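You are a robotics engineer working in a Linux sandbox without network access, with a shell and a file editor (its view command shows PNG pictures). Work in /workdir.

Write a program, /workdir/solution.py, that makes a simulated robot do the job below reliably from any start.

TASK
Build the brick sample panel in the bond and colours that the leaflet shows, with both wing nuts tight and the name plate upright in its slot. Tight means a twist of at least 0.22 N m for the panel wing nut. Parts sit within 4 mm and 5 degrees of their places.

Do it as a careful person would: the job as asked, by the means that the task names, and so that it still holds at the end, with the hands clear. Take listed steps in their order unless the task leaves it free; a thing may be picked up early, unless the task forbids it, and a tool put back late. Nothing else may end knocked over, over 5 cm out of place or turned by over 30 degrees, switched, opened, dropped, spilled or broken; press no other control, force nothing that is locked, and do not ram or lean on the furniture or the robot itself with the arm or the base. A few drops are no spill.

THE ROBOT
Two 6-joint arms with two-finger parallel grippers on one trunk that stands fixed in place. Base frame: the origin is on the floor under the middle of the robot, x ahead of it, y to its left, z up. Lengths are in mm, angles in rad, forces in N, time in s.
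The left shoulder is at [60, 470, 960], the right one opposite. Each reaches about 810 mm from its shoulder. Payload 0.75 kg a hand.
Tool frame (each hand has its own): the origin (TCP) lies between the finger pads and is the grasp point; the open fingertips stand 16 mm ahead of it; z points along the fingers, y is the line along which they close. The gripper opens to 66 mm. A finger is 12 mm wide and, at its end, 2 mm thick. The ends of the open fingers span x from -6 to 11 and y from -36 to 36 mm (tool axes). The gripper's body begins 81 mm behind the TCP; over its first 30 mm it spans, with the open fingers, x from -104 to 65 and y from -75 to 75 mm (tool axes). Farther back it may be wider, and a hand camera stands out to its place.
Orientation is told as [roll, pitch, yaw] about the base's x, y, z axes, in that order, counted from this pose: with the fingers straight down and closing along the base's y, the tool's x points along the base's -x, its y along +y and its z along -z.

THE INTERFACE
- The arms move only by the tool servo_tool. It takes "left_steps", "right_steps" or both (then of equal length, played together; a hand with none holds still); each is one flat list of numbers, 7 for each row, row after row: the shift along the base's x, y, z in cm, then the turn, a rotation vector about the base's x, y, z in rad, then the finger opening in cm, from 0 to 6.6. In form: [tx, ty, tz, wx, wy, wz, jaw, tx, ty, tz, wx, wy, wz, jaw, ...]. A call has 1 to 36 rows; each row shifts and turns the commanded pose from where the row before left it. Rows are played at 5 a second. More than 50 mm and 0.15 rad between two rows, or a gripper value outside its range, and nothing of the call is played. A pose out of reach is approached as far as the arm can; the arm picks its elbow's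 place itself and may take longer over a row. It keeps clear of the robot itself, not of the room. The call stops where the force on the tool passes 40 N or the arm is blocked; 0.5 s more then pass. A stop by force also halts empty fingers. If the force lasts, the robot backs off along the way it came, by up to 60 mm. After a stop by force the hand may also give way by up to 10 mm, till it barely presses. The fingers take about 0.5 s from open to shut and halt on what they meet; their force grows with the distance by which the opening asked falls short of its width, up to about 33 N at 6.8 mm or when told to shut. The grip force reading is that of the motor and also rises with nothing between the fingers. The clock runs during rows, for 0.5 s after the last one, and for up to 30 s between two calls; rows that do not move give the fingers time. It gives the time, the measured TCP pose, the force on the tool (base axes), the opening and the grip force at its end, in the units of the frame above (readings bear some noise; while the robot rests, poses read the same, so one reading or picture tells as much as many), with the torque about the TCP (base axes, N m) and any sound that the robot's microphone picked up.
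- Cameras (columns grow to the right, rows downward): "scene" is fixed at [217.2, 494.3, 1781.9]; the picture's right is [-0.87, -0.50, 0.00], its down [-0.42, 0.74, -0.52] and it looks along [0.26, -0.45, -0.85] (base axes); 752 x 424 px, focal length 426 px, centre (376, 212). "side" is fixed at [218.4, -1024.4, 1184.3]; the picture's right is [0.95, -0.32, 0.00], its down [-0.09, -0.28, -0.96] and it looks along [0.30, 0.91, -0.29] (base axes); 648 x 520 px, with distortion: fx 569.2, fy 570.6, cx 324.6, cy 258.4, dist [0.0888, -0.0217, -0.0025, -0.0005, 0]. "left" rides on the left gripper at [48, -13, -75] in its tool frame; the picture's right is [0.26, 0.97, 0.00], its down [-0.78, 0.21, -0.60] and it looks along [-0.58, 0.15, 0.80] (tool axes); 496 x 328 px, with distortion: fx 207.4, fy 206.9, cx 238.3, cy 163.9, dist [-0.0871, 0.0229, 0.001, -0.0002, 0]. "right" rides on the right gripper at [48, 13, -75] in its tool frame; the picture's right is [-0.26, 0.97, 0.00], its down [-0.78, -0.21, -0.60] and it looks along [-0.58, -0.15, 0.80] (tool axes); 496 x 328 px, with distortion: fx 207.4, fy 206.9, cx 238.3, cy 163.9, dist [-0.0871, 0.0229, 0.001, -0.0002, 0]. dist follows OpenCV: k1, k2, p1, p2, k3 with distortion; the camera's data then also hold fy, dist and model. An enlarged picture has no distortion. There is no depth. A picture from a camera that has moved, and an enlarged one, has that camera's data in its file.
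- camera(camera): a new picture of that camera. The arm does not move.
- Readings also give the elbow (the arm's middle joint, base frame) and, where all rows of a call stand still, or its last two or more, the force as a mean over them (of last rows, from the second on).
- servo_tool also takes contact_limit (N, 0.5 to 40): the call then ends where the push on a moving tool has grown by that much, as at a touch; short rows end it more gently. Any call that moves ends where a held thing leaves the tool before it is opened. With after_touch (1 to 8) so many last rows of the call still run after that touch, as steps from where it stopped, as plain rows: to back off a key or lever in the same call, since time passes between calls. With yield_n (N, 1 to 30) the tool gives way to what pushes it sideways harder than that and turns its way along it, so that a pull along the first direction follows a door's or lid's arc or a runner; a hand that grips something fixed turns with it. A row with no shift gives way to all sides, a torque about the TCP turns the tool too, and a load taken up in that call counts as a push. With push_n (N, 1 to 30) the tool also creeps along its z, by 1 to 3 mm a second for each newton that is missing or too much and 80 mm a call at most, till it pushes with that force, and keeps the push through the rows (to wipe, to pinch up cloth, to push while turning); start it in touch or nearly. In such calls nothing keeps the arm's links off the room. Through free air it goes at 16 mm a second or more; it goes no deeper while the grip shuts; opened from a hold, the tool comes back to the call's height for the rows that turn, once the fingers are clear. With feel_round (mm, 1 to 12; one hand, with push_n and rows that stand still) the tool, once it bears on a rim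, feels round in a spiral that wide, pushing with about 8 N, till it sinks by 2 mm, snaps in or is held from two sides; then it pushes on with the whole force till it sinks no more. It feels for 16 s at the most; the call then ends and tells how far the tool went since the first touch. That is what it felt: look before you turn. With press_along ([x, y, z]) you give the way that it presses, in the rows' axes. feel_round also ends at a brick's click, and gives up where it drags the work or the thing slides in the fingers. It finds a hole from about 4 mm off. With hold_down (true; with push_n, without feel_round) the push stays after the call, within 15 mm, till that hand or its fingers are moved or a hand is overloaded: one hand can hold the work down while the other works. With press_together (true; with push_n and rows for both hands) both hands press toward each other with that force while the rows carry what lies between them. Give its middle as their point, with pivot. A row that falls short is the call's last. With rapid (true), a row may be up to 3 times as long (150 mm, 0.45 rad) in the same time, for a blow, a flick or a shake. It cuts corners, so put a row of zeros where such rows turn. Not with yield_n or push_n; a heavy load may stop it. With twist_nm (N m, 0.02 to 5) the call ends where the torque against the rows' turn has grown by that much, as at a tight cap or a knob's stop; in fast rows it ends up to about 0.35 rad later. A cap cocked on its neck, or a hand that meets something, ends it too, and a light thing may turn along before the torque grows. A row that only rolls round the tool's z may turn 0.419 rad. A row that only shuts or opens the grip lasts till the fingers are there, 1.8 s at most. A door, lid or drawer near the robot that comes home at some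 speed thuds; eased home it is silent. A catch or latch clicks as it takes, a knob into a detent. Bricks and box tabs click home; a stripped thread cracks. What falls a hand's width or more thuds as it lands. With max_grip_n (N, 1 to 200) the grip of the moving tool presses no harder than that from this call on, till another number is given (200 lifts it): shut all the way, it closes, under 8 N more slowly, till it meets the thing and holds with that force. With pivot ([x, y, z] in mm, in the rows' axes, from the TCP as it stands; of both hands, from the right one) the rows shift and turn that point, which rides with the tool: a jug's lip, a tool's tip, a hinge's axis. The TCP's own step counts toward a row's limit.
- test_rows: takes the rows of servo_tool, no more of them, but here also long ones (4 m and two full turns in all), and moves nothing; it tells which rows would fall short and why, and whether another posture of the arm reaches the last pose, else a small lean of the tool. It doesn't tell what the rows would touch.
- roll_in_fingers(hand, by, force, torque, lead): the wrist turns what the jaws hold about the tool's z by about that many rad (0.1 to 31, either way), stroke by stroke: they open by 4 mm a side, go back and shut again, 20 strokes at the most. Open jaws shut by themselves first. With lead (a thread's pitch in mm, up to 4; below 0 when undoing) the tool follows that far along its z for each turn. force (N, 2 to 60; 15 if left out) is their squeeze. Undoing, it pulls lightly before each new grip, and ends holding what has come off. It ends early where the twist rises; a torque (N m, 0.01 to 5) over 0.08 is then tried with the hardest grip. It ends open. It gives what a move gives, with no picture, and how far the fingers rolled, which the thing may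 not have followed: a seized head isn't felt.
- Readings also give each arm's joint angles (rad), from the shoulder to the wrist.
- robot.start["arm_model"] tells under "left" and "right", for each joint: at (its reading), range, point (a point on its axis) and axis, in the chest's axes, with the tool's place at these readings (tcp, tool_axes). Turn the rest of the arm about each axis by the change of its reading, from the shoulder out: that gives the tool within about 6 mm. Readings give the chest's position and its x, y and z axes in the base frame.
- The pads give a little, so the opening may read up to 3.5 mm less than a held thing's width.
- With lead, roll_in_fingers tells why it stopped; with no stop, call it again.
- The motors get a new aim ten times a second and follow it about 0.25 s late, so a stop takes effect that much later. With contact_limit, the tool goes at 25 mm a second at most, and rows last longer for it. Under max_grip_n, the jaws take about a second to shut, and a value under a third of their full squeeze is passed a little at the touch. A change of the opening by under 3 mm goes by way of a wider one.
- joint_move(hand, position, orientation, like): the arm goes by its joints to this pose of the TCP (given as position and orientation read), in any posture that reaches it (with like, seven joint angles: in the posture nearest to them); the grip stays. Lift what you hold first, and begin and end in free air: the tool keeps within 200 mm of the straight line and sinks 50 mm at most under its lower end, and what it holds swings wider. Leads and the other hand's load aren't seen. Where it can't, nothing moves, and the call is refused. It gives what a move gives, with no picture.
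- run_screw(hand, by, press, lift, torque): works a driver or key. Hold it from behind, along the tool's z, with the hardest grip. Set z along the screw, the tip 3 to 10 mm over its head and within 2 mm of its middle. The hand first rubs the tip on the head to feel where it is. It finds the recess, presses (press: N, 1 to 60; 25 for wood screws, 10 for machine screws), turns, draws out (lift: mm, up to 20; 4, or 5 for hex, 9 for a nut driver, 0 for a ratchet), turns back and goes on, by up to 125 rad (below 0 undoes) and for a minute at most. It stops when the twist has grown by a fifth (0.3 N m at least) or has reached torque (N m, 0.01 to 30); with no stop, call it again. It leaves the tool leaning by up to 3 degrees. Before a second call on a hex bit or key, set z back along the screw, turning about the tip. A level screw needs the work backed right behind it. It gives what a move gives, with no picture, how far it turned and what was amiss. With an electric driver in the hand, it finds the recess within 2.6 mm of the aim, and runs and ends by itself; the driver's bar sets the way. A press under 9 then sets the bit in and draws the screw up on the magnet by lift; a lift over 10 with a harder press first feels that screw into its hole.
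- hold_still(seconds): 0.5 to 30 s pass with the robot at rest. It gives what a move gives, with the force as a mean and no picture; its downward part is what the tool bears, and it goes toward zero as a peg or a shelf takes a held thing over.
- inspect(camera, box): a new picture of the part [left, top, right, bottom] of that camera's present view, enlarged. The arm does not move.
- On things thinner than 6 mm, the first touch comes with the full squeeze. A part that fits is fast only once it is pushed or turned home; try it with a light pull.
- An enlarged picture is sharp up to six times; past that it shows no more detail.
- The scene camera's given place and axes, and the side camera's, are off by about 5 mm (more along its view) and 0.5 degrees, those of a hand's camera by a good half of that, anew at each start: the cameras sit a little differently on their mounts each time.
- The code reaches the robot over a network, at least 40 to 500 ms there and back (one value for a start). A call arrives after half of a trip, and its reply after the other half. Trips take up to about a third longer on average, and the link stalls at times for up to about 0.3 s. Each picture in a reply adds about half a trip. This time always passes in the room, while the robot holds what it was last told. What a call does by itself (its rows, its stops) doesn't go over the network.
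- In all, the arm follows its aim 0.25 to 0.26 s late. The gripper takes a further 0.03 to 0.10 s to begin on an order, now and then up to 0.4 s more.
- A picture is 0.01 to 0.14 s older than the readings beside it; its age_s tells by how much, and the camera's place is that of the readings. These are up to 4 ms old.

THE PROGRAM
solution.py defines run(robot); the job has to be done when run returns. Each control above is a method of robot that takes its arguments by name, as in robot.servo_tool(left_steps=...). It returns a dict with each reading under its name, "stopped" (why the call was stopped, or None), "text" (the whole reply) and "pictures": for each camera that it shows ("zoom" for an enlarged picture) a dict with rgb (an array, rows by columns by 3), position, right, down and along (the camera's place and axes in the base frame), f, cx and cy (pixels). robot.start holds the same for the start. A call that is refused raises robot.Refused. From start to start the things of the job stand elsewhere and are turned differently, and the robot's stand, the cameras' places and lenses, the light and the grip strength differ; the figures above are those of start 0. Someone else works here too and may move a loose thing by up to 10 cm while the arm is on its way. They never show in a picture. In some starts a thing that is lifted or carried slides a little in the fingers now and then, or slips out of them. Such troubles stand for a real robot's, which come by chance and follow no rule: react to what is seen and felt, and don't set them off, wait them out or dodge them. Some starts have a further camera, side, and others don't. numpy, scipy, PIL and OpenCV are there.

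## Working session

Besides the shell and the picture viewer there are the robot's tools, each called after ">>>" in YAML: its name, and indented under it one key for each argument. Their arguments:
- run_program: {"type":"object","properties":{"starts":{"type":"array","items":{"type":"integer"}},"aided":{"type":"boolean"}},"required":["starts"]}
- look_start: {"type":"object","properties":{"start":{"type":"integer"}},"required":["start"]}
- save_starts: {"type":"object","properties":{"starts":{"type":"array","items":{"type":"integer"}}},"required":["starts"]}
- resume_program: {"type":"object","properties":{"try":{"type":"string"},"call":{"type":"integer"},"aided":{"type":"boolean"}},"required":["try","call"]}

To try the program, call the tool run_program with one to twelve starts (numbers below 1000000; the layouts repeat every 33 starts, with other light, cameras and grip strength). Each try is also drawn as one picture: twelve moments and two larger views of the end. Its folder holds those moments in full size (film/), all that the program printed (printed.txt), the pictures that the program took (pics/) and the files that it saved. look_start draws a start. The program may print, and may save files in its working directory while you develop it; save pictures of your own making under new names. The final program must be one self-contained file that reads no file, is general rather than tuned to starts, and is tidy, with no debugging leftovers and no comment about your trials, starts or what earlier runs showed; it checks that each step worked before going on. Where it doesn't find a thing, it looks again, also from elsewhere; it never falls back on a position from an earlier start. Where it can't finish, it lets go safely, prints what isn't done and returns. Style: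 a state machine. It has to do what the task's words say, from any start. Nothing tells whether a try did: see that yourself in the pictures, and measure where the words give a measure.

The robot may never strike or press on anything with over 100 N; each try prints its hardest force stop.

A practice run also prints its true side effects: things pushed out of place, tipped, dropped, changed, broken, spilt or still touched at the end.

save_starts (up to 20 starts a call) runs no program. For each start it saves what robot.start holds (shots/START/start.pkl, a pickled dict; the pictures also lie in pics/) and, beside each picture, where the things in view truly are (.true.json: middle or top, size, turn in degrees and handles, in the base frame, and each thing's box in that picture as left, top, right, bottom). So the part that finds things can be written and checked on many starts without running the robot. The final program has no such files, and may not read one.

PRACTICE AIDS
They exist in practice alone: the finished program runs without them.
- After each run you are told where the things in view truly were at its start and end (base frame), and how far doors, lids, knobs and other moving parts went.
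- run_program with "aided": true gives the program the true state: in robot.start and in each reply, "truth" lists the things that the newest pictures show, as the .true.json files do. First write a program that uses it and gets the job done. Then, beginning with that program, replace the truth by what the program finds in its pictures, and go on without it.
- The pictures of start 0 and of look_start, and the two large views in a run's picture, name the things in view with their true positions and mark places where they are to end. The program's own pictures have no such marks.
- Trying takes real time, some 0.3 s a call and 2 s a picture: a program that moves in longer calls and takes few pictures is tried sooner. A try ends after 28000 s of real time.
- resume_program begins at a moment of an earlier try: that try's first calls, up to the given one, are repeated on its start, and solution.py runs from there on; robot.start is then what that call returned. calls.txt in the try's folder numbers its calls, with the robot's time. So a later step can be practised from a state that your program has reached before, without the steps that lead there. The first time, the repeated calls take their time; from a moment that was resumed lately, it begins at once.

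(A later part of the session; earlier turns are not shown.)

```bash
cd /workdir && cat src/60_moves* src/62_survey* src/65_handling*
```

```text
# Poses and looks that the skills share
def pointing(azimuth,lean,roll=0.):
    """The tool's axes when it leans from straight down toward an azimuth; without roll it closes level, its camera below."""
    return rz(azimuth)@ry(-lean)@DOWN@rz(roll)
def tool_with(R,local,point):
    """The tool pose with axes R that has this point of the tool's frame at a point of the base frame."""
    return frame(R,point-R@np.array(local,float))
def back(T,distance): return T@frame(p=-distance*EZ)
FINGERTIP=np.array([(TIP_X0+TIP_X1)/2,0,TIP_Z])
def shows(hand,T,points):
    """How badly a shut hand at tool pose T sees these points: the share that is hidden or near the picture's rim."""
    lens,eye=hand.world.lenses[hand.name],T@hand.camera.local
    around=(np.reshape(points,(-1,1,3))+np.vstack([10*np.eye(3),-10*np.eye(3)])).reshape(-1,3); rays=around-eye[:3,3]
    scene=[(finger.shape,T) for finger in hand.fingers]+[(body.shape,body.pose) for body in hand.world.things]
    hidden=cast(scene,eye[:3,3],rays)[0]<1-40/norm(rays)
    return np.mean(hidden|~lens.inside(lens.project(eye,around),20))
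def viewpoint(hand,points,wish,keep_off):
    """A clear tool pose with the camera near the place wish and with a free view of these points."""
    random,options,rated,room=np.random.default_rng(2),[],[],hand.clearance(0)
    for _ in range(600):
        eye=wish+random.normal(0,random.uniform(5,60),3); sight=unit(np.reshape(points,(-1,3)).mean(0)-eye)
        R=pointing(np.arctan2(sight[1],sight[0])+random.normal(0,0.5),np.arccos(-sight[2])+random.normal(0,0.5),random.normal(0,0.5)+random.choice([0,1.57,-1.57]))
        T=tool_with(R,hand.camera.local[:3,3],eye)
        q=hand.joints_for(T) if (R@hand.camera.local[:3,2])@sight>0.8 else None
        if q is not None: options.append((norm(eye-wish)/50+0.5*np.abs(q-hand.q).max()+2*max(0,0.35-q[4]),len(options),T,q))
    for cost,_,T,q in sorted(options):
        if rated and cost>min(rated)[0]: break
        cost+=6*shows(hand,T,points)
        if (not rated or cost<min(rated)[0]) and room(q)>25 and not in_the_way(hand,keep_off,q): rated.append((cost,len(rated),T))
    if not rated: raise Trouble(f'the {hand.name} hand finds no place to look from')
    return min(rated)[2]
def azimuth_to(hand,point):
    d=point-shoulder(hand.side); return np.arctan2(d[1],d[0])
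def middle_of(thing): return apply(thing.pose,thing.shape.middle)
def home(hand): return frame(pointing(-0.5*hand.side,0.3,-hand.side*np.pi/2+0.5*hand.side),[330,350*hand.side,1030])
def parked(hand):
    """A pose in which the arm hides none of the table from the scene camera."""
    return frame(pointing(-0.8*hand.side,1.,0.6*hand.side),[185,170*hand.side,1035])
def at_home(hand): return norm(hand.pose[:3,3]-home(hand)[:3,3])<20
def in_the_way(hand,postures,q=None):
    own=hand.filling()(hand.q if q is None else q)
    return any(room_between(own,balls)<30 for balls in postures)
def room_needed(hand,poses,bare=False): return [hand.filling(None,bare)(q) for q in map(hand.joints_for,poses) if q is not None]
def make_room(hand,poses):
    """Sends the other hand home if it is near these poses."""
    if in_the_way(hand.other,room_needed(hand,poses)): hand.other.travel(home(hand.other))
def watch(hand,points,wish,keep_off):
    """Brings a hand's camera near the place wish, with a free view of these points, unless it is as good as there."""
    if norm(hand.camera.pose[:3,3]-wish)>100 or hand.jaw or shows(hand,hand.pose,points)>0.15 or in_the_way(hand,keep_off):
        hand.travel(viewpoint(hand,points,wish,keep_off),0)
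# Finding the things of the job, at the start and whenever one is not where it was
STOCK=collections.Counter(('base','leaflet','plate','nut','nut')+('rail',)*len(COURSES)+sum(COURSES,()))
LOOKOUTS=(('left',480,300),('left',660,300),('right',560,-100),('right',500,-420),('right',620,-380),('left',560,100))
def missing(world): return STOCK-collections.Counter(thing.kind for thing in world.things)
def family(kind): return kind.split()[0]
def hue_due(kind): return dict(base='grey',leaflet='grey',rail='grey',plate='yellow',nut='yellow').get(family(kind),kind.split()[-1])
def resting_poses(kind,fallen):
    """The poses in which a thing may rest on the table, as at the base frame's origin."""
    high=shape_of(kind).high; most=0.6 if kind in ('base','leaflet') else np.pi/2
    rests=[np.eye(4)]*(kind!='plate')+[frame(ry(np.pi/2),high[0]*EZ)]*(fallen and family(kind) in ('full','half','plate'))
    return [place(0,0,TABLE_Z,yaw)@rest for rest in rests for yaw in np.linspace(-most,most,int(2*most*high[1]/4.5)+1,endpoint=False)]
def within(thing,point,axes=slice(3)):
    at=apply(inverse(thing.pose),point); return ((at>thing.shape.low)&(at<thing.shape.high))[axes].all()
def has_room(world,shape,pose):
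    """Whether a model in this pose would be on the table and hardly reach into the known things."""
    middle,spared=apply(pose,shape.middle),[thing for thing in world.things if thing.kind in ('table','holder')]
    if not within(world.table,pose[:3,3],slice(2)): return False
    if not len(shape.balls): return True
    if any(within(thing,middle) for thing in world.things if thing not in spared): return False
    planes=world.obstacles(spared); outside=(planes[:,:,:3]@apply(pose,shape.balls[:,:3]).T+planes[:,:,3:]).max(1)
    return (shape.balls[:,3]-outside).max()<6
def spot(world,name,view,fallen):
    """Searches a picture for the things that are missing, the large ones first, and adds those that it shows."""
    eye=world.cameras[name].pose; grid=apply(world.table.pose,np.mgrid[-360:260:20,-600:601:20,0:1].reshape(3,-1).T)
    grid=grid[view.inside(view.project(eye,grid))&((grid-eye[:3,3])@eye[:3,2]>0),:2]; found=[]
    if len(grid)<20: return
    search=Search(view,eye,grid.min(0),grid.max(0))
    def rate(model,pose):
        scene=world.scene()+[(shape_of(model),pose)]
        hue=hue_of(view,eye,scene,len(scene)-1) if has_room(world,*scene[-1]) else None
        kind=next((kind for kind in missing(world) if family(kind)==family(model) and hue_due(kind)==hue),None)
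        if kind is None: return 0,None,pose
        scene[-1]=shape_of(kind if ' ' in kind else model),pose
        score,match,pose=agreement(view,eye,scene,len(scene)-1,lying(2,120/shape_of(model).high[1],pose))
        return score*(match>0.3),kind,pose
    for model in ('base','leaflet','rail','full buff','half buff','plate in holder','plate','nut'):
        def wanted(): return family(model) in map(family,missing(world))
        poses=resting_poses(model,fallen)
        rated=[rate(model,pose) for pose in search.candidates(shape_of(model),poses,80)] if wanted() and poses else []
        while wanted():
            rated=sorted((entry for entry in rated if entry[0]>2),key=lambda entry:-entry[0])
            if not rated: break
            score,kind,pose=rate(model,rated.pop(0)[2])
            if score<=2: continue
            if rated and score<0.9*rated[0][0]: rated.append((score,kind,pose)); continue
            score,kind,pose=max((rate(model,slid) for slid in slides(pose,min(100,0.6*shape_of(model).high[1]))),key=lambda entry:entry[0])
            if score>2: found+=take_in(world,kind,model,pose,name,view); dbg.say('found',kind,pose[:3,3],yaw_of(pose)/DEG,score)
    if found: world.learn(name,view,found)
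def slides(pose,reach):
    """A pose, and others up to reach from it along the thing's length, where only its ends tell them apart."""
    return [pose@place(0,y,0) for y in sorted(np.arange(-(reach//6),reach//6+1)*6,key=abs)]
def take_in(world,kind,model,pose,name,view):
    if model=='plate in holder':
        world.things=[thing for thing in world.things if thing.kind!='holder']
        holder=world.add_seen(model,pose,name,view); holder.kind='holder'
        return [holder,world.add(kind,frame(p=HOLDER_FLOOR*EZ),doubt_of((0.4,0.7,0.2),(0.1,2,0.4)),holder)]
    thing=world.add_seen(kind,pose,name,view)
    if kind=='base': world.base=thing; world.table.parent,world.table.offset=thing,np.eye(4)
    return [thing]
def loose(world,kinds):
    """The things of these kinds that are neither built in nor held."""
    holders=[thing for thing in world.things if thing.kind=='holder']
    return [thing for thing in world.things if thing.kind in kinds and thing is not world.base and (thing.parent is None or thing.parent in holders)]
def review(world,name,view,fallen):
    """Learns from a picture and searches it for the things that are missing or that it does not bear out."""
    least=0.25 if name=='scene' else 0.38
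    if world.learn(name,view,least_quality=least)<least and name!='scene' and world.base is not None: return
    doubtful=[thing for thing in loose(world,STOCK) if thing.match is not None and thing.match<0.27]
    hues=[hue_of(view,world.cameras[name].pose,world.scene(),world.things.index(thing)) for thing in doubtful]
    dbg.say('doubtful',*[(thing.kind,f'{thing.match:.2f}',hue) for thing,hue in zip(doubtful,hues)])
    world.things=[thing for thing in world.things if thing not in doubtful]
    if missing(world): spot(world,name,view,fallen)
    for thing,hue in zip(doubtful,hues):
        if hue in (None,hue_due(thing.kind)) and missing(world)[thing.kind]: world.things.append(thing)
def survey(world):
    """Looks over the table with the scene camera, and with the hands' cameras at the start and while something is missing."""
    first=world.base is None
    for name in ('right','left'): world.hands[name].travel(parked(world.hands[name]),0)
    review(world,'scene',world.mosaic(list(itertools.product((310,830),(-570,530),(TABLE_Z,TABLE_Z+60))),1.3),not first)
    for number,(name,x,y) in enumerate(LOOKOUTS):
        if first and number<4 or missing(world):
            hand=world.hands[name]; points=[[x+dx,y+dy,TABLE_Z+20] for dx in (-150,0,150) for dy in (-110,110)]
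            hand.travel(viewpoint(hand,points,[min(x-130,420),0.9*y,1150],[]),0); review(world,name,world.picture(name),not first)
    dbg.say('missing',dict(missing(world)))
    if world.base is None: raise Trouble("the panel's base is not found")
# Picking things up, putting them down and passing them on. A grip is the tool's pose in the thing's frame.
LIFT,BERTH=70.,11.
MASS={'full':0.42,'half':0.21,'rail':0.25,'plate':0.03,'nut':0.03}
def top_grip(height,depth,tilt,camera_side,along=0.):
    """A grip that closes across a thing from above, tilted along it."""
    return tool_with(rx(tilt)@rz(-camera_side*np.pi/2)@DOWN,FINGERTIP,np.array([0,along,height-depth]))
def closing_axis(grip): return int(np.argmax(np.abs(grip[:3,1])*[2,1,1]))
def width_in(thing,grip): return (thing.shape.high-thing.shape.low)[closing_axis(grip)]
def skew_of(grip): return np.arccos(min(1,abs(grip[closing_axis(grip),1])))
def pad_cover(thing,grip):
    """The least and the greatest y, in the tool's frame, of what lies of a thing between the pads."""
    grid=np.meshgrid(*(np.linspace(a,b,int((b-a)/1.5)+2) for a,b in zip(thing.shape.low,thing.shape.high)),sparse=True)
    x,y,z=(sum(row[axis]*grid[axis] for axis in range(3))+row[3] for row in inverse(grip)[:3])
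    covered=y[(z<TIP_Z+2)&(np.abs(x-FINGERTIP[0])<7.4+0.17*(TIP_Z-z))]
    return (covered.min(),covered.max()) if len(covered) else (0.,0.)
def jaw_for(thing,grip):
    if skew_of(grip)<4*DEG: return min(OPEN,width_in(thing,grip)+14)
    return min(OPEN,2*np.abs(pad_cover(thing,grip)).max()+8)
def pad_doubt(grip,shift,turn):
    """The doubt of a held thing that may have slid along the pads and turned on them by so much."""
    across=np.arange(3)==closing_axis(grip)
    return doubt_of(np.where(across,0.3,shift),np.where(across,turn,0.7))
def shut_on(hand,thing,grip):
    """Shuts the fingers on a thing, which rides with the hand from now on; the pads square it up as far as friction lets them."""
    hand.grip(0); dbg.state(hand,'shut')
    width,skew=width_in(thing,grip),skew_of(grip)
    if not 0.85*width-2<hand.gap<(width+20*np.sin(skew))/np.cos(skew)+2.5: raise Trouble(f'the {thing.kind} is not between the fingers')
    local=inverse(hand.pose)@thing.pose; normal=local[:3,closing_axis(grip)]*np.sign(local[1,closing_axis(grip)])
    turn=unit(np.cross(normal,EY))*np.arccos(min(1,normal[1])); poses=[]
    far_edge=apply(local,thing.shape.high*[1,0,1]+apply(grip,FINGERTIP)*EY)
    for part in np.linspace(1,0,1 if skew<4*DEG or width<5 else 2+int(skew/(8*DEG))):
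        held=turned(local,rotation(part*turn),far_edge)
        poses.append(shifted(held,-np.mean(pad_cover(thing,inverse(held)))*EY))
    thing.put(hand.pose@poses[0],pad_doubt(grip,1.2+10*skew,1.2),hand); hand.load=MASS[family(thing.kind)]
    return poses
def has_lost(hand): return hand.held is not None and hand.gap<0.4*width_in(hand.held,inverse(hand.held.local))
def let_go(hand,pose,doubt,parent=None):
    hand.held.put(pose,doubt,parent); hand.load=0.
def room_to_pick(hand,thing,pose,grip,lift=LIFT):
    T=pose@grip; return hand.room_at([T,back(T,30),back(T,60),shifted(T,lift*EZ)],jaw_for(thing,grip),[thing],berth=BERTH)
def rated_grips(hand,thing,pose,grips):
    """Those of the grips in which a thing can be picked up from a pose, with their costs; the best first."""
    rooms=[room_to_pick(hand,thing,pose,grip) for grip in grips]
    return sorted([(0.5*rank-min(room,2),grip) for rank,(room,grip) in enumerate(zip(rooms,grips)) if room>-4],key=lambda rated:rated[0])
def skew_grip(hand,thing):
    """For a thing that is too far or too hemmed in for a square grip: the least skew one that hooks its far top edge, or None."""
    high,mass=thing.shape.high,MASS[family(thing.kind)]; aside=min(high[1]-6,15/mass)
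    def grip_of(v,camera_side):
        tilt,tip,twist,along=v; R=rz(twist)@ry(-tip)@top_grip(0,0,tilt,camera_side)[:3,:3]
        grip=tool_with(R,FINGERTIP-(8+max(0,high[2]/8-10*tip))*EZ,high*[1,0,1]+along*EY)
        return grip@frame(p=np.mean(pad_cover(thing,grip))*EY)
    def cost(v,camera_side):
        grip=grip_of(v,camera_side); T=thing.pose@grip; beyond=norm(back(T,WRIST_TO_TCP)[:3,3]-shoulder(hand.side))-592
        room=hand.room_at([T,back(T,35)],jaw_for(thing,grip),[thing],0.3,BERTH) if beyond<8 else -np.inf
        return 0.1*np.arccos(abs(grip[0,1]))/DEG+0.05*mass*abs(v[3])+0.1*abs(v[0])+0.2*max(0,beyond)-np.clip(room,-30,4)
    limits=[(-1.1,1.1),(0,0.95),np.array([-1,1])*min(0.5,26/high[1]),(-aside,aside)]
    found=[(differential_evolution(cost,limits,(side,),maxiter=22,popsize=9,seed=1,polish=False),side) for side in (1,-1)]
    best,side=min(found,key=lambda result:result[0].fun); dbg.say('skew',best.x*[57,57,57,1],side,best.fun)
    return grip_of(best.x,side) if best.fun<8 else None
def pick(hand,thing,grip,way_out=()):
    """Picks a thing up; way_out holds shifts that first free it from where it sits."""
    world=hand.world
    def target(distance=0): return back(thing.pose@grip,distance)
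    make_room(hand,[target(),target(80)]); dbg.say('pick',thing.kind,hand.name,thing.pose[:3,3],'z',grip[:3,2],'skew',skew_of(grip)/DEG)
    hand.travel(target(60),jaw_for(thing,grip)); confirm(hand,thing); dbg.true(thing,'seen')
    hand.move(target(30),step=25); world.look(hand.name); hand.settle(target(30),tolerance=1.2)
    hand.move(target(),step=15); hand.settle(target(),tolerance=1.5,tries=1); dbg.say('miss',difference(target(),hand.pose)[:3])
    poses=shut_on(hand,thing,grip)
    if way_out: hand.move(*(shifted(hand.pose,shift) for shift in way_out),step=5,touch=True); dbg.state(hand,'out')
    for _ in range(3):
        why=hand.move(lifted(hand) if skew_of(grip)<25*DEG else back(hand.pose,60),step=20)
        if has_lost(hand): raise Trouble(f'the {thing.kind} has left the fingers')
        if not why: break
    else: raise Trouble(why)
    if len(poses)>1:
        views={hand.name:world.picture(hand.name),'scene':world.picture('scene',middle_of(thing),2*thing.shape.high[1]+80)}
        world.locate(thing,[hand.pose@pose for pose in poses],doubt_of((2,2,4),4),views); dbg.true(thing,'skew held'); dbg.say('skew',skew_of(inverse(thing.local))/DEG,thing.match)
def lifted(hand):
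    """The tool's pose straight above, or a little nearer where the arm would be stretched too far."""
    toward=unit((shoulder(hand.side)-hand.pose[:3,3])*[1,1,0])
    poses=[shifted(hand.pose,LIFT*EZ+nearer*toward) for nearer in range(0,30,3)]
    return next((T for T in poses if (q:=hand.joints_for(T)) is not None and hand.allows(q,JOINT_MARGIN/2)),poses[-1])
def confirm(hand,thing):
    """Makes sure, from the hand that hovers over it, that a thing still is where it was."""
    world=hand.world; view=world.picture(hand.name); reach=0 if thing.kind=='rail' else min(30,0.6*thing.shape.high[1])
    world.locate(thing,slides(thing.pose,reach),lying(1.5,0.7,thing.pose),{hand.name:view})
    hue=hue_of(view,hand.camera.pose,world.scene(),world.things.index(thing)); dbg.say('confirm',thing.match,hue)
    if thing.match>(0.15 if hue in (None,hue_due(thing.kind)) else 0.3): return
    world.look('scene',middle_of(thing),2*thing.shape.high[1]+80); dbg.say('second look',thing.match)
    if (thing.match or 0)<0.4:
        world.things.remove(thing)
        raise Trouble(f'the {thing.kind} is not where it was')
def is_free(planes,thing,pose,room):
    """Whether a thing in this pose would have so much room to the solids with these planes."""
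    balls=thing.shape.balls; outside=(planes[:,:,:3]@apply(pose,balls[:,:3]).T+planes[:,:,3:]).max(1)
    return (outside-balls[:,3]).min()>room
def free_spots(hand,thing):
    """Poses in which a thing would stand on the table clear of all others, those between the arms first."""
    world=hand.world; planes=world.obstacles([thing,world.table]); edge=apply(world.table.pose,world.table.shape.low)[0]
    spots=sorted(itertools.product(edge+np.arange(30,270,10),range(-400,381,20)),key=lambda spot:np.hypot(spot[0]-400,spot[1]))
    return (pose for pose in (place(x,y,TABLE_Z) for x,y in spots) if is_free(planes,thing,pose,14))
def can_put(hand,thing,grip,spot):
    return hand.room_at([spot@grip,back(spot@grip,50),shifted(spot@grip,40*EZ)],jaw_for(thing,grip),[thing],berth=BERTH)>-2
def put_down(hand,spot):
    world,thing=hand.world,hand.held
    def at(height): return shifted(spot,height*EZ)@inverse(thing.local)
    make_room(hand,[at(0),at(80)]); hand.travel(at(25)); thing.loosen(pad_doubt(inverse(thing.local),2,2))
    world.look(hand.name); world.look('scene',spot[:3,3],1.2*thing.shape.high[1]*2+100); dbg.true(thing,'to put')
    hand.settle(at(12),tolerance=1.5,tries=2); hand.move(at(2),at(-2.5),step=6,touch=True)
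    jaw=jaw_for(thing,inverse(thing.local)); let_go(hand,place(*thing.pose[:2,3],TABLE_Z,yaw_of(thing.pose)),lying(2,1))
    hand.grip(jaw); hand.move(back(hand.pose,50),step=20,touch=True); world.look(hand.name); dbg.true(thing,'put')
def set_aside(hand,suits):
    """Puts the held thing down on a free spot, if it can be on one that suits."""
    thing=hand.held; spots=[spot for spot in itertools.islice(free_spots(hand,thing),80) if can_put(hand,thing,inverse(thing.local),spot)]
    if not spots: raise Trouble(f'there is no place to put the {thing.kind} down')
    put_down(hand,next(filter(suits,spots),spots[0]))
def fetch(hand,things,grips,any_grips):
    """Gets one of the things into a hand in one of the grips. If none lies right for that, one is first set down where it does."""
    for _ in range(3):
        ways=[(*rated,thing) for thing in things for rated in rated_grips(hand,thing,thing.pose,grips)]
        if ways:
            _,grip,thing=min(ways,key=lambda way:way[0])
            pick(hand,thing,grip)
            return thing
        giver,thing,grip=way_to_bring(hand.world,things,any_grips); pick(giver,thing,grip)
        set_aside(giver,lambda spot:rated_grips(hand,thing,spot,grips))
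        if giver is not hand: giver.travel(home(giver))
    raise Trouble(f'no {things[0].kind} comes within reach of the {hand.name} hand')
def way_to_bring(world,things,any_grips):
    """A hand, one of the things and a grip with which it can be brought to a free spot between the arms."""
    pairs=sorted(itertools.product(world.hands.values(),things),key=lambda pair:norm(pair[1].pose[:3,3]-shoulder(pair[0].side)))
    for hand,thing in pairs:
        spots=list(itertools.islice(free_spots(hand,thing),3))
        for _,grip in rated_grips(hand,thing,thing.pose,any_grips(hand)):
            if any(can_put(hand,thing,grip,spot) for spot in spots): return hand,thing,grip
    for hand,thing in pairs[:2]:
        grip=skew_grip(hand,thing)
        if grip is not None: return hand,thing,grip
    raise Trouble(f'no {things[0].kind} can be reached')
def hand_over(giver,spot,grip):
    """The giver shows what it holds at the pose spot, and the other hand takes it in this grip."""
    world,taker,thing=giver.world,giver.other,giver.held; given=inverse(thing.local)
    def target(distance=0): return back(thing.pose@grip,distance)
    jaw=jaw_for(thing,grip)+12; taker.travel(back(spot@grip,110),jaw); giver.travel(spot@given); taker.move(target(70)); thing.loosen(pad_doubt(given,2,1.5))
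    world.look(giver.name); world.look(taker.name); world.look('scene',middle_of(thing),2*thing.shape.high[1]+60); dbg.true(thing,'shown')
    taker.move(target(35)); world.look(taker.name); taker.settle(target(35),tolerance=1.2)
    taker.move(target(),step=15); taker.settle(target(),tolerance=1.5,tries=2); dbg.say('miss',difference(target(),taker.pose)[:3]); world.look(giver.name)
    shut_on(taker,thing,grip); giver.load=0.; thing.loosen(doubt_of(0.5,1.2))
    giver.grip(jaw_for(thing,given)+5); giver.move(back(giver.pose,60),step=20); world.look(giver.name); world.look(taker.name); dbg.true(thing,'taken')
```

```bash
cd /workdir && cat src/68_step* src/70_slips* src/72_rails*
```

```text
# What all steps of the job have in common
class Step:
    """A part is fetched, fitted and checked; one that does not sit right is mended."""
    def __init__(self,world,kind,name):
        self.world,self.kind,self.name=world,kind,name
        self.hand=self.part=None; self.mends=self.troubles=0; self.below=[]
    def stock(self):
        things=loose(self.world,[self.kind])
        if not things: raise Trouble(f'no {self.kind} is found')
        return things
    def look(self):
        """Looks at the part's place with the other hand's camera, enlarged, and with the own; the better match counts."""
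        self.world.look(self.hand.other.name,*self.focus()); match=self.part.match or 0
        self.world.look(self.hand.name); self.part.match=max(match,self.part.match or 0)
    def find(self,least_match=0.3):
        """Looks for the fitted part, if need be again from nearby; one that is not seen near its place is forgotten."""
        self.look()
        if self.part.match<least_match:
            middle=self.focus()[0]; watch(self.hand.other,middle,middle+[-190,-100*self.hand.side,120],[])
            self.part.loosen(doubt_of(4,(2,10,2))); self.look()
        if self.part.match<least_match: self.forget()
    def forget(self):
        self.world.things.remove(self.part)
        raise Trouble(f'{self.name} is not in its place')
    def misfit(self):
        """How far the middle of the part is from its place, and how far the part is turned."""
        seat=self.seat(); turn=difference(seat,self.part.pose)[3:]
        return middle_of(self.part)-apply(seat,self.part.shape.middle),turn
    def passable(self):
        """Whether the part is within the job's limits, though it did not pass the stricter check."""
        shift,turn=self.misfit()
        return norm(shift)<4.5 and norm(turn)<5.5*DEG
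    def mend(self): """Without a remedy of its own, a step is only checked again."""
# Laying a slip. The panel is too far away to set one down upright: it lands leaning, with its near lower edge
# against the near lip, and the near finger then stands it up.
SLIP_DEPTH,SLIP_JAW,RAISING_JAW,HOVER,ENTRY=15.,34.,28.,66.,-6.
def leaning(seat,lean,x,y=0.,z=0.):
    """A slip's pose when it leans toward the robot and has its near lower edge at x, y, z from its seat."""
    return seat@frame(ry(-lean),(x,y,z))@frame(p=SLIP_THICK/2*EX)
def raising(seat,grip,lean,more):
    """Tool poses and openings with which the near fingertip stands a leaning slip up, while the tool leans more."""
    corner=np.array([TIP_X0 if grip[2,0]>0 else TIP_X1,0,TIP_Z]); _,y,z=apply(grip,corner); poses=[]
    parts=np.array([0,0.1,0.25,0.45,0.65,0.85,1]); jaws=np.interp(parts,[0,0.45],[SLIP_THICK+1,RAISING_JAW])
    for part,jaw in zip(parts,jaws):
        R=(leaning(seat,lean+more*part,0)@grip)[:3,:3]; height=z+(SLIP_HEIGHT-12-z)*part
        point=apply(leaning(seat,lean*(1-part)+2*DEG*part,-10.5),[-SLIP_THICK/2,y,height])
        poses.append(tool_with(R,corner-np.sign(grip[0,1])*jaw/2*EY,point))
    return poses,jaws
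def way_to_lay(hand,seat,grip,least=0.):
    """The least lean at which a slip in this grip can be landed, the lean for coming in, and the tool's further lean."""
    def clear(lean,x,z): return hand.room_at([leaning(seat,lean,x,0,z)@grip],SLIP_THICK+4)>5
    def stands(lean,more):
        steps,_=raising(seat,grip,lean,more)
        return hand.room_at([steps[3],steps[-1],back(steps[-1],35)],SLIP_JAW)>4
    for lean in np.arange(12,49,2)*DEG:
        if lean>=least and clear(lean-DEG,ENTRY-1,0) and clear(lean,ENTRY-1,0) and clear(lean,-12,-2):
            high=next((lean+extra for extra in np.arange(0,25,2)*DEG if all(clear(lean+extra*part,ENTRY-1,HOVER*part) for part in (1,0.65,0.3))),None)
            more=next((more for more in np.arange(0,17,4)*DEG if stands(lean,more)),None)
            if high is not None and more is not None: return lean,high,more
    return None
def slip_grips(hand,most=70):
    return [top_grip(SLIP_HEIGHT,SLIP_DEPTH,-hand.side*tilt,-hand.side*camera_side) for tilt in np.arange(0,most+1,10)*DEG for camera_side in (1,-1)]
def grips_to_lay(hand,seat):
    """Grips in which a slip can be laid on its seat, the best first, and the least lean that they need."""
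    rated=[]
    for number,grip in enumerate(slip_grips(hand,50)):
        way=way_to_lay(hand,seat,grip)
        if way: rated.append((np.dot(way,[1,0.2,0.2])+0.12*abs(grip[1,2])+4*DEG*(number%2),number,way[0],grip))
    return [grip for *_,grip in sorted(rated)],min([lean for _,_,lean,_ in rated],default=np.inf)
def course_floor(course): return CHANNEL_FLOOR+course*(SLIP_HEIGHT+WEB)

class SlipStep(Step):
    """A course is laid from the left; each slip is slid against the one before it, and the last comes down along its rod."""
    def __init__(self,world,course,number):
        kinds=COURSES[course]; lengths=[2*shape_of(kind).high[1] for kind in kinds]
        super().__init__(world,kinds[number],f'the {kinds[number]} slip {number+1} of course {course+1}')
        self.z,self.last=course_floor(course),number==len(kinds)-1; self.grip=self.way=self.thuds=None; self.least_lean=0.
        self.y,self.toward,self.aside=ROD_Y-4-sum(lengths[:number])-lengths[number]/2,1,4+2*number
        if self.last: self.y,self.toward,self.aside=4-ROD_Y+lengths[number]/2,-1,-2
    def seat(self): return self.world.base.pose@place(0,self.y,self.z)
    def fetch(self):
        things=self.stock(); options=[]
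        for hand in self.world.hands.values():
            grips,lean=grips_to_lay(hand,self.seat()); at_hand=any(thing.pose[1,3]*hand.side>0 for thing in things)
            options.append((lean-8*DEG*at_hand,hand.side,hand,grips)); dbg.say(hand.name,'lean',lean/DEG)
        *_,self.hand,grips=min(options)
        if not grips: raise Trouble(f'the place of {self.name} cannot be reached')
        self.part=fetch(self.hand,things,grips,slip_grips)
    def plan(self):
        self.grip=inverse(self.part.local); self.way=way_to_lay(self.hand,self.seat(),self.grip,self.least_lean)
        if self.way is None: raise Trouble(f'the {self.kind} slip cannot be laid in this grip')
        dbg.say('lean',np.array(self.way)/DEG)
    def at(self,x,y,z):
        """The tool's pose when the slip's near lower edge is at x, z from the seat and y beyond it."""
        return leaning(self.seat(),np.interp(z,[0,HOVER],self.way[:2]),x,self.toward*y,z)@inverse(self.part.local)
    def edge(self):
        """The x, y and z of both ends of the slip's near lower edge."""
        ends=[[-SLIP_THICK/2,y,0] for y in (self.part.shape.low[1],self.part.shape.high[1])]
        return apply(inverse(self.seat())@self.part.pose,ends).T
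    def focus(self): return apply(self.seat(),[-15,0,40]),1.2*FULL
    def watch(self,poses):
        middle,end=self.focus()[0],self.part.shape.high[1]
        points=middle+[[0,y,z] for y in (-end,0,end) for z in (0,60)]
        watch(self.hand.other,points,middle+[-190,-170*self.hand.side,150],room_needed(self.hand,poses))
    def fit(self):
        hand=self.hand; self.plan(); self.watch([self.at(ENTRY,0,z) for z in (0,72,140)])
        hand.travel(self.at(ENTRY,-max(self.aside,3),HOVER+4)); self.part.loosen(pad_doubt(inverse(self.part.local),2,1.5)); self.look(); dbg.true(self.part,'hover')
        self.plan(); self.enter(); hand.move(self.at(ENTRY,-self.aside,9),step=15,touch=True)
        self.look(); dbg.true(self.part,'low'); dbg.say('edge',self.edge()); self.land(); self.stand_up()
    def enter(self):
        """Lowers the slip beside its neighbour; the last of a course has to find its gap."""
        hand=self.hand
        for attempt in range(4):
            hand.settle(self.at(ENTRY,-max(self.aside,1),HOVER),tolerance=1.2,tries=2)
            if not self.last: return
            hand.move(*(self.at(ENTRY,attempt-self.aside,z) for z in (HOVER-2,SLIP_HEIGHT-18)),step=9,touch=True)
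            self.part.loosen(pad_doubt(inverse(self.part.local),1,1.5)); self.world.look(hand.other.name); dbg.say('gap',self.edge())
            if self.edge()[2].max()<SLIP_HEIGHT-7: return
        raise Trouble(f'the {self.kind} slip does not go into its gap')
    def land(self):
        """Sets the near lower edge down in the channel and draws it against the near lip; over the lip it is lifted again."""
        hand=self.hand; ahead,pull,depth,way_in=0,11,4,[self.at(ENTRY,3,7),self.at(ENTRY-1,2,-3)]
        for _ in range(7):
            why=hand.move(*way_in,self.at(ahead-pull,2,-depth),step=4,touch=True,landing=True)
            x,_,z=self.edge(); way_in=[]; dbg.say('landed',self.edge(),ahead,depth,pull)
            if x.min()<-12.5 or x.min()<-11.5 and z.mean()>1.7:
                ahead,pull,depth=min(ahead-10.5-x.min(),5),11,4
                hand.move(self.at(x.mean(),-1,12),step=6,touch=True); hand.settle(self.at(ENTRY,-1,12),tolerance=1.5,tries=2)
                self.part.loosen(pad_doubt(inverse(self.part.local),1,1.5)); self.look(); way_in=[self.at(ENTRY+ahead/2,2,z) for z in (7,-3)]
            elif why or x.min()>-6.5 and hand.reading('force')[0]>20: break
            elif z.mean()>1.7: depth,pull=depth+2,pull+0.8*(x.max()>-8)
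            elif x.max()>-9: pull+=1.2
            else: return
        if x.min()<-12.5 or x.max()>-7 or z.mean()>3:
            self.least_lean=min(self.way[0]+7*DEG,30*DEG); hand.move(self.at(x.mean(),-1,20),step=8,touch=True)
            raise Trouble(f'the {self.kind} slip does not go into the channel')
    def stand_up(self):
        hand=self.hand; self.thuds=self.world.thuds; lean,_,more=self.way; steps,_=raising(self.seat(),inverse(self.part.local),lean,more)
        let_go(hand,self.seat(),doubt_of((2,1.5,1),(0.3,6,0.4)),self.world.base)
        here=hand.pose; ahead=shifted(here,2*here[:3,1]*np.sign(here[0,1]))
        hand.play([hand.joints_for(T) for T in (here,here,ahead,ahead)],[0,24,24,24],touch=True)
        hand.play([hand.joints_for(T) for T in steps[2:]],[RAISING_JAW+1]*5,touch=True)
        hand.move(back(hand.pose,35),step=15,jaw=SLIP_JAW)
    def check(self):
        self.find(0.3 if self.world.thuds==self.thuds else 0.5); shift,turn=self.misfit(); dbg.true(self.part,'stood'); dbg.say('rel',shift,turn/DEG,self.part.match)
        return (np.abs(shift)<[2.5,3,1.8]).all() and norm(turn)<3.5*DEG and (self.last or shift[1]>-1.8)
    def mend(self):
        """The far finger tips the slip back between the fingers, and it is lifted a little and landed anew."""
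        hand,slip,seat,grip=self.hand,self.part,self.seat(),self.grip; along=self.misfit()[0][1]; lean,_,more=self.way
        behind=tool_with((leaning(seat,lean+more,0)@grip)[:3,:3],FINGERTIP+np.sign(grip[0,1])*21*EY,apply(slip.pose,[17,0,50]))
        held=leaning(seat,lean+4*DEG,-9.5,along); deep=back(held@grip,-7); self.watch([behind,back(behind,60)])
        hand.travel(back(behind,25),42,ignore=[slip]); hand.settle(back(behind,25),tolerance=1.5,tries=2); hand.move(behind,step=10)
        poses=between(behind,deep,4,1); hand.play([hand.joints_for(T) for T in poses],np.linspace(40,24,len(poses)),touch=True)
        hand.move(held@grip,step=4,touch=True); hand.grip(0)
        if hand.gap<SLIP_THICK/2: self.forget()
        slip.put(hand.pose@inverse(grip),doubt_of(1,1)); shut_on(hand,slip,grip)
        slip.loosen(pad_doubt(grip,2,1.5)); hand.move(self.at(ENTRY,-2,12)); self.look(); dbg.true(slip,'again'); self.land(); self.stand_up()
# Threading a rail. One hand lifts it from the table, the other takes it over from the front, with
# a level tool, sets one hole after the other on its rod and lets it down.
RAIL_HEIGHT=WEB+2*LIP
HOLES=np.array([[0,ROD_Y,LIP],[0,-ROD_Y,LIP]])
ROD_TIPS=np.array([[0,ROD_Y,ROD_TOP],[0,-ROD_Y,ROD_TOP]])
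def rail_grips(hand,places):
    """Grips from above, at these distances from the middle toward the hand's side."""
    return [top_grip(RAIL_HEIGHT,RAIL_HEIGHT-1-5.4*np.sin(tilt),-hand.side*tilt,-hand.side*camera_side,along*hand.side)
        for along in places for tilt in np.array([30,40,45,20,10])*DEG for camera_side in (1,-1)]
def draw_near(giver,rail,grips):
    """Draws a rail over the table, by a fingertip in its channel, till the giver can pick it up in one of the grips."""
    world=giver.world; planes=world.obstacles([rail,world.table])
    def moved(distance): return rail.pose@place(-distance,0,0)
    def at(x,z): return tool_with(pointing(0.7*azimuth_to(hand,rail.pose[:3,3]),lean),[TIP_X1,0,TIP_Z],apply(rail.pose,[x,0,LIP+WEB+z]))
    free=itertools.takewhile(lambda distance:is_free(planes,rail,moved(distance),5),range(30,171,15))
    distance=next((distance for distance in free if rated_grips(giver,rail,moved(distance-20),grips)),None)
    if distance is None: return
    for hand,lean in itertools.product((giver,giver.other),np.arange(25,51,5)*DEG):
        if hand.room_at([at(3,40),at(3,3),at(-9-distance,3),at(-distance,40)],0,[rail],berth=BERTH)>3: break
    else: return
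    make_room(hand,[at(3,40),at(-distance,40)]); hand.travel(at(3,40),0); confirm(hand,rail); hand.settle(at(3,12),tolerance=1.5,tries=2); dbg.say('pick','DRAW',hand.name,distance,lean/DEG)
    hand.move(at(3,-3),at(-9-distance,-3),at(-6-distance,0),step=12,touch=True); dbg.state(hand,'drawn'); hand.move(at(-distance,40),step=15)
    poses=[moved(part) for part in np.arange(distance,-4,-5)]; rail.put(poses[0],lying(2,1))
    views={hand.name:world.picture(hand.name),'scene':world.picture('scene',middle_of(rail),RAIL_LENGTH)}
    world.locate(rail,poses,lying(3,2),views); dbg.true(rail,'drawn')
def front_grip(hand,depth):
    return tool_with(pointing(-20*DEG*hand.side,np.pi/2,hand.side*np.pi/2),FINGERTIP,np.array([depth-RAIL_WIDTH/2,-2*hand.side,RAIL_HEIGHT/2]))
def over_rods(base,offsets):
    """A rail's pose when its left and right holes lie at these offsets from the rods' tips."""
    left,right=ROD_TIPS+offsets; y=unit(left-right)
    return base.pose@tool_with(axes(EZ-y*y[2],y),HOLES[0],left)
def hole_offsets(base,rail): return apply(inverse(base.pose)@rail.pose,HOLES)-ROD_TIPS
def stirring(attempt):
    """Level shifts along a spiral out and back, wider at each attempt, that help a hole down the tip of its rod."""
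    parts=np.linspace(0,1,19)[1:] if attempt else []
    return [(1.5+0.5*attempt)*np.sin(np.pi*part)*rz(6*np.pi*part+attempt)[0] for part in parts]
def thread(hand,seat,deep):
    """Puts the held rail on the rods, the far hole first, and lets it drop on its seat; deep tells of a grip over its whole width."""
    world,rail,watcher=hand.world,hand.held,hand.other; far=int(hand.side>0); tips=apply(world.base.pose,ROD_TIPS)
    def offsets(at_far,at_near): return np.outer(np.roll([at_far,at_near],far),EZ)
    def at(offsets): return over_rods(world.base,offsets)@inverse(held)
    def look(both):
        world.look(watcher.name,tips[far],130)
        if both: world.look('scene',tips[1-far],150)
        dbg.say('holes',hole_offsets(world.base,rail))
    held=rail.local; lowest=(inverse(world.base.pose)@seat())[2,3]+LIP-ROD_TOP+(40 if deep else 13)
    watch(watcher,tips,tips[far]+[-150,70*watcher.side,70],room_needed(hand,[hand.pose]+[shifted(at(offsets(10,24)),[x,0,0]) for x in (0,-60,-120)]))
    hand.travel(at(offsets(25,39))); rail.loosen(pad_doubt(inverse(held),1.5,1))
    for _ in range(2):
        look(True); held=rail.local; hand.settle(at(offsets(6,20)),apply(held,HOLES),0.8,3)
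    for hole,aim in ((far,offsets(-7,9)),(1-far,np.maximum(offsets(-12,-9),lowest))):
        free=np.array([[1,1,0],[1,1,0]]) if hole==far else np.outer(np.arange(2)==hole,EX)
        for attempt in range(6):
            hand.move(at(aim),*(at(aim+free*shift) for shift in stirring(attempt)),step=4,turn=0.02,touch=True)
            rail.loosen(doubt_of(0.3,(1,0.4,0.2))); look(hole!=far); seen=hole_offsets(world.base,rail)[hole]
            if seen[2]<-3.5: break
            aim=aim-0.5*free*seen-(aim[:,2].mean()>max(lowest,-12))*offsets(2,4)
        else: raise Trouble('a hole of the rail does not go on its rod')
    hand.move(at(offsets(lowest,lowest)),step=12,touch=True); dbg.state(hand,'low'); dbg.true(rail)
    let_go(hand,seat(),doubt_of((1,1,3),(0.6,2,0.2)),world.base); hand.send([hand.aim]*4,np.linspace(18,52 if deep else 19,4))
    here=shifted(hand.pose,-10*deep*EZ); hand.move(back(here,28),back(here,50),step=7,touch=True)

class RailStep(Step):
    def __init__(self,world,course,slips):
        super().__init__(world,'rail',f'the rail on course {course+1}'); self.below=slips
        self.z,self.deep=course_floor(course)+SLIP_HEIGHT-LIP,course<len(COURSES)-1
    def seat(self): return self.world.base.pose@place(0,0,self.z)
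    def focus(self): return self.seat()[:3,3],RAIL_LENGTH
    def fetch(self):
        self.hand=self.world.hands['right' if self.seat()[1,3]<0 else 'left']; giver=self.hand.other
        rail,grips=min(self.stock(),key=lambda rail:rail.pose[0,3]),rail_grips(giver,[40])
        for _ in range(2):
            if not rated_grips(giver,rail,rail.pose,grips): draw_near(giver,rail,grips)
        self.part=fetch(giver,[rail],grips,lambda hand:rail_grips(hand,[0,25,50,70]))
        hand_over(giver,place(480,20*self.hand.side,960),front_grip(self.hand,RAIL_WIDTH+2 if self.deep else 11))
    def fit(self): thread(self.hand,self.seat,self.deep)
    def check(self):
        self.find(); shift,turn=self.misfit(); dbg.true(self.part,'seated'); dbg.say('rel',shift,turn/DEG,self.part.match)
        return norm(shift)<3.5 and norm(turn)<4*DEG
```

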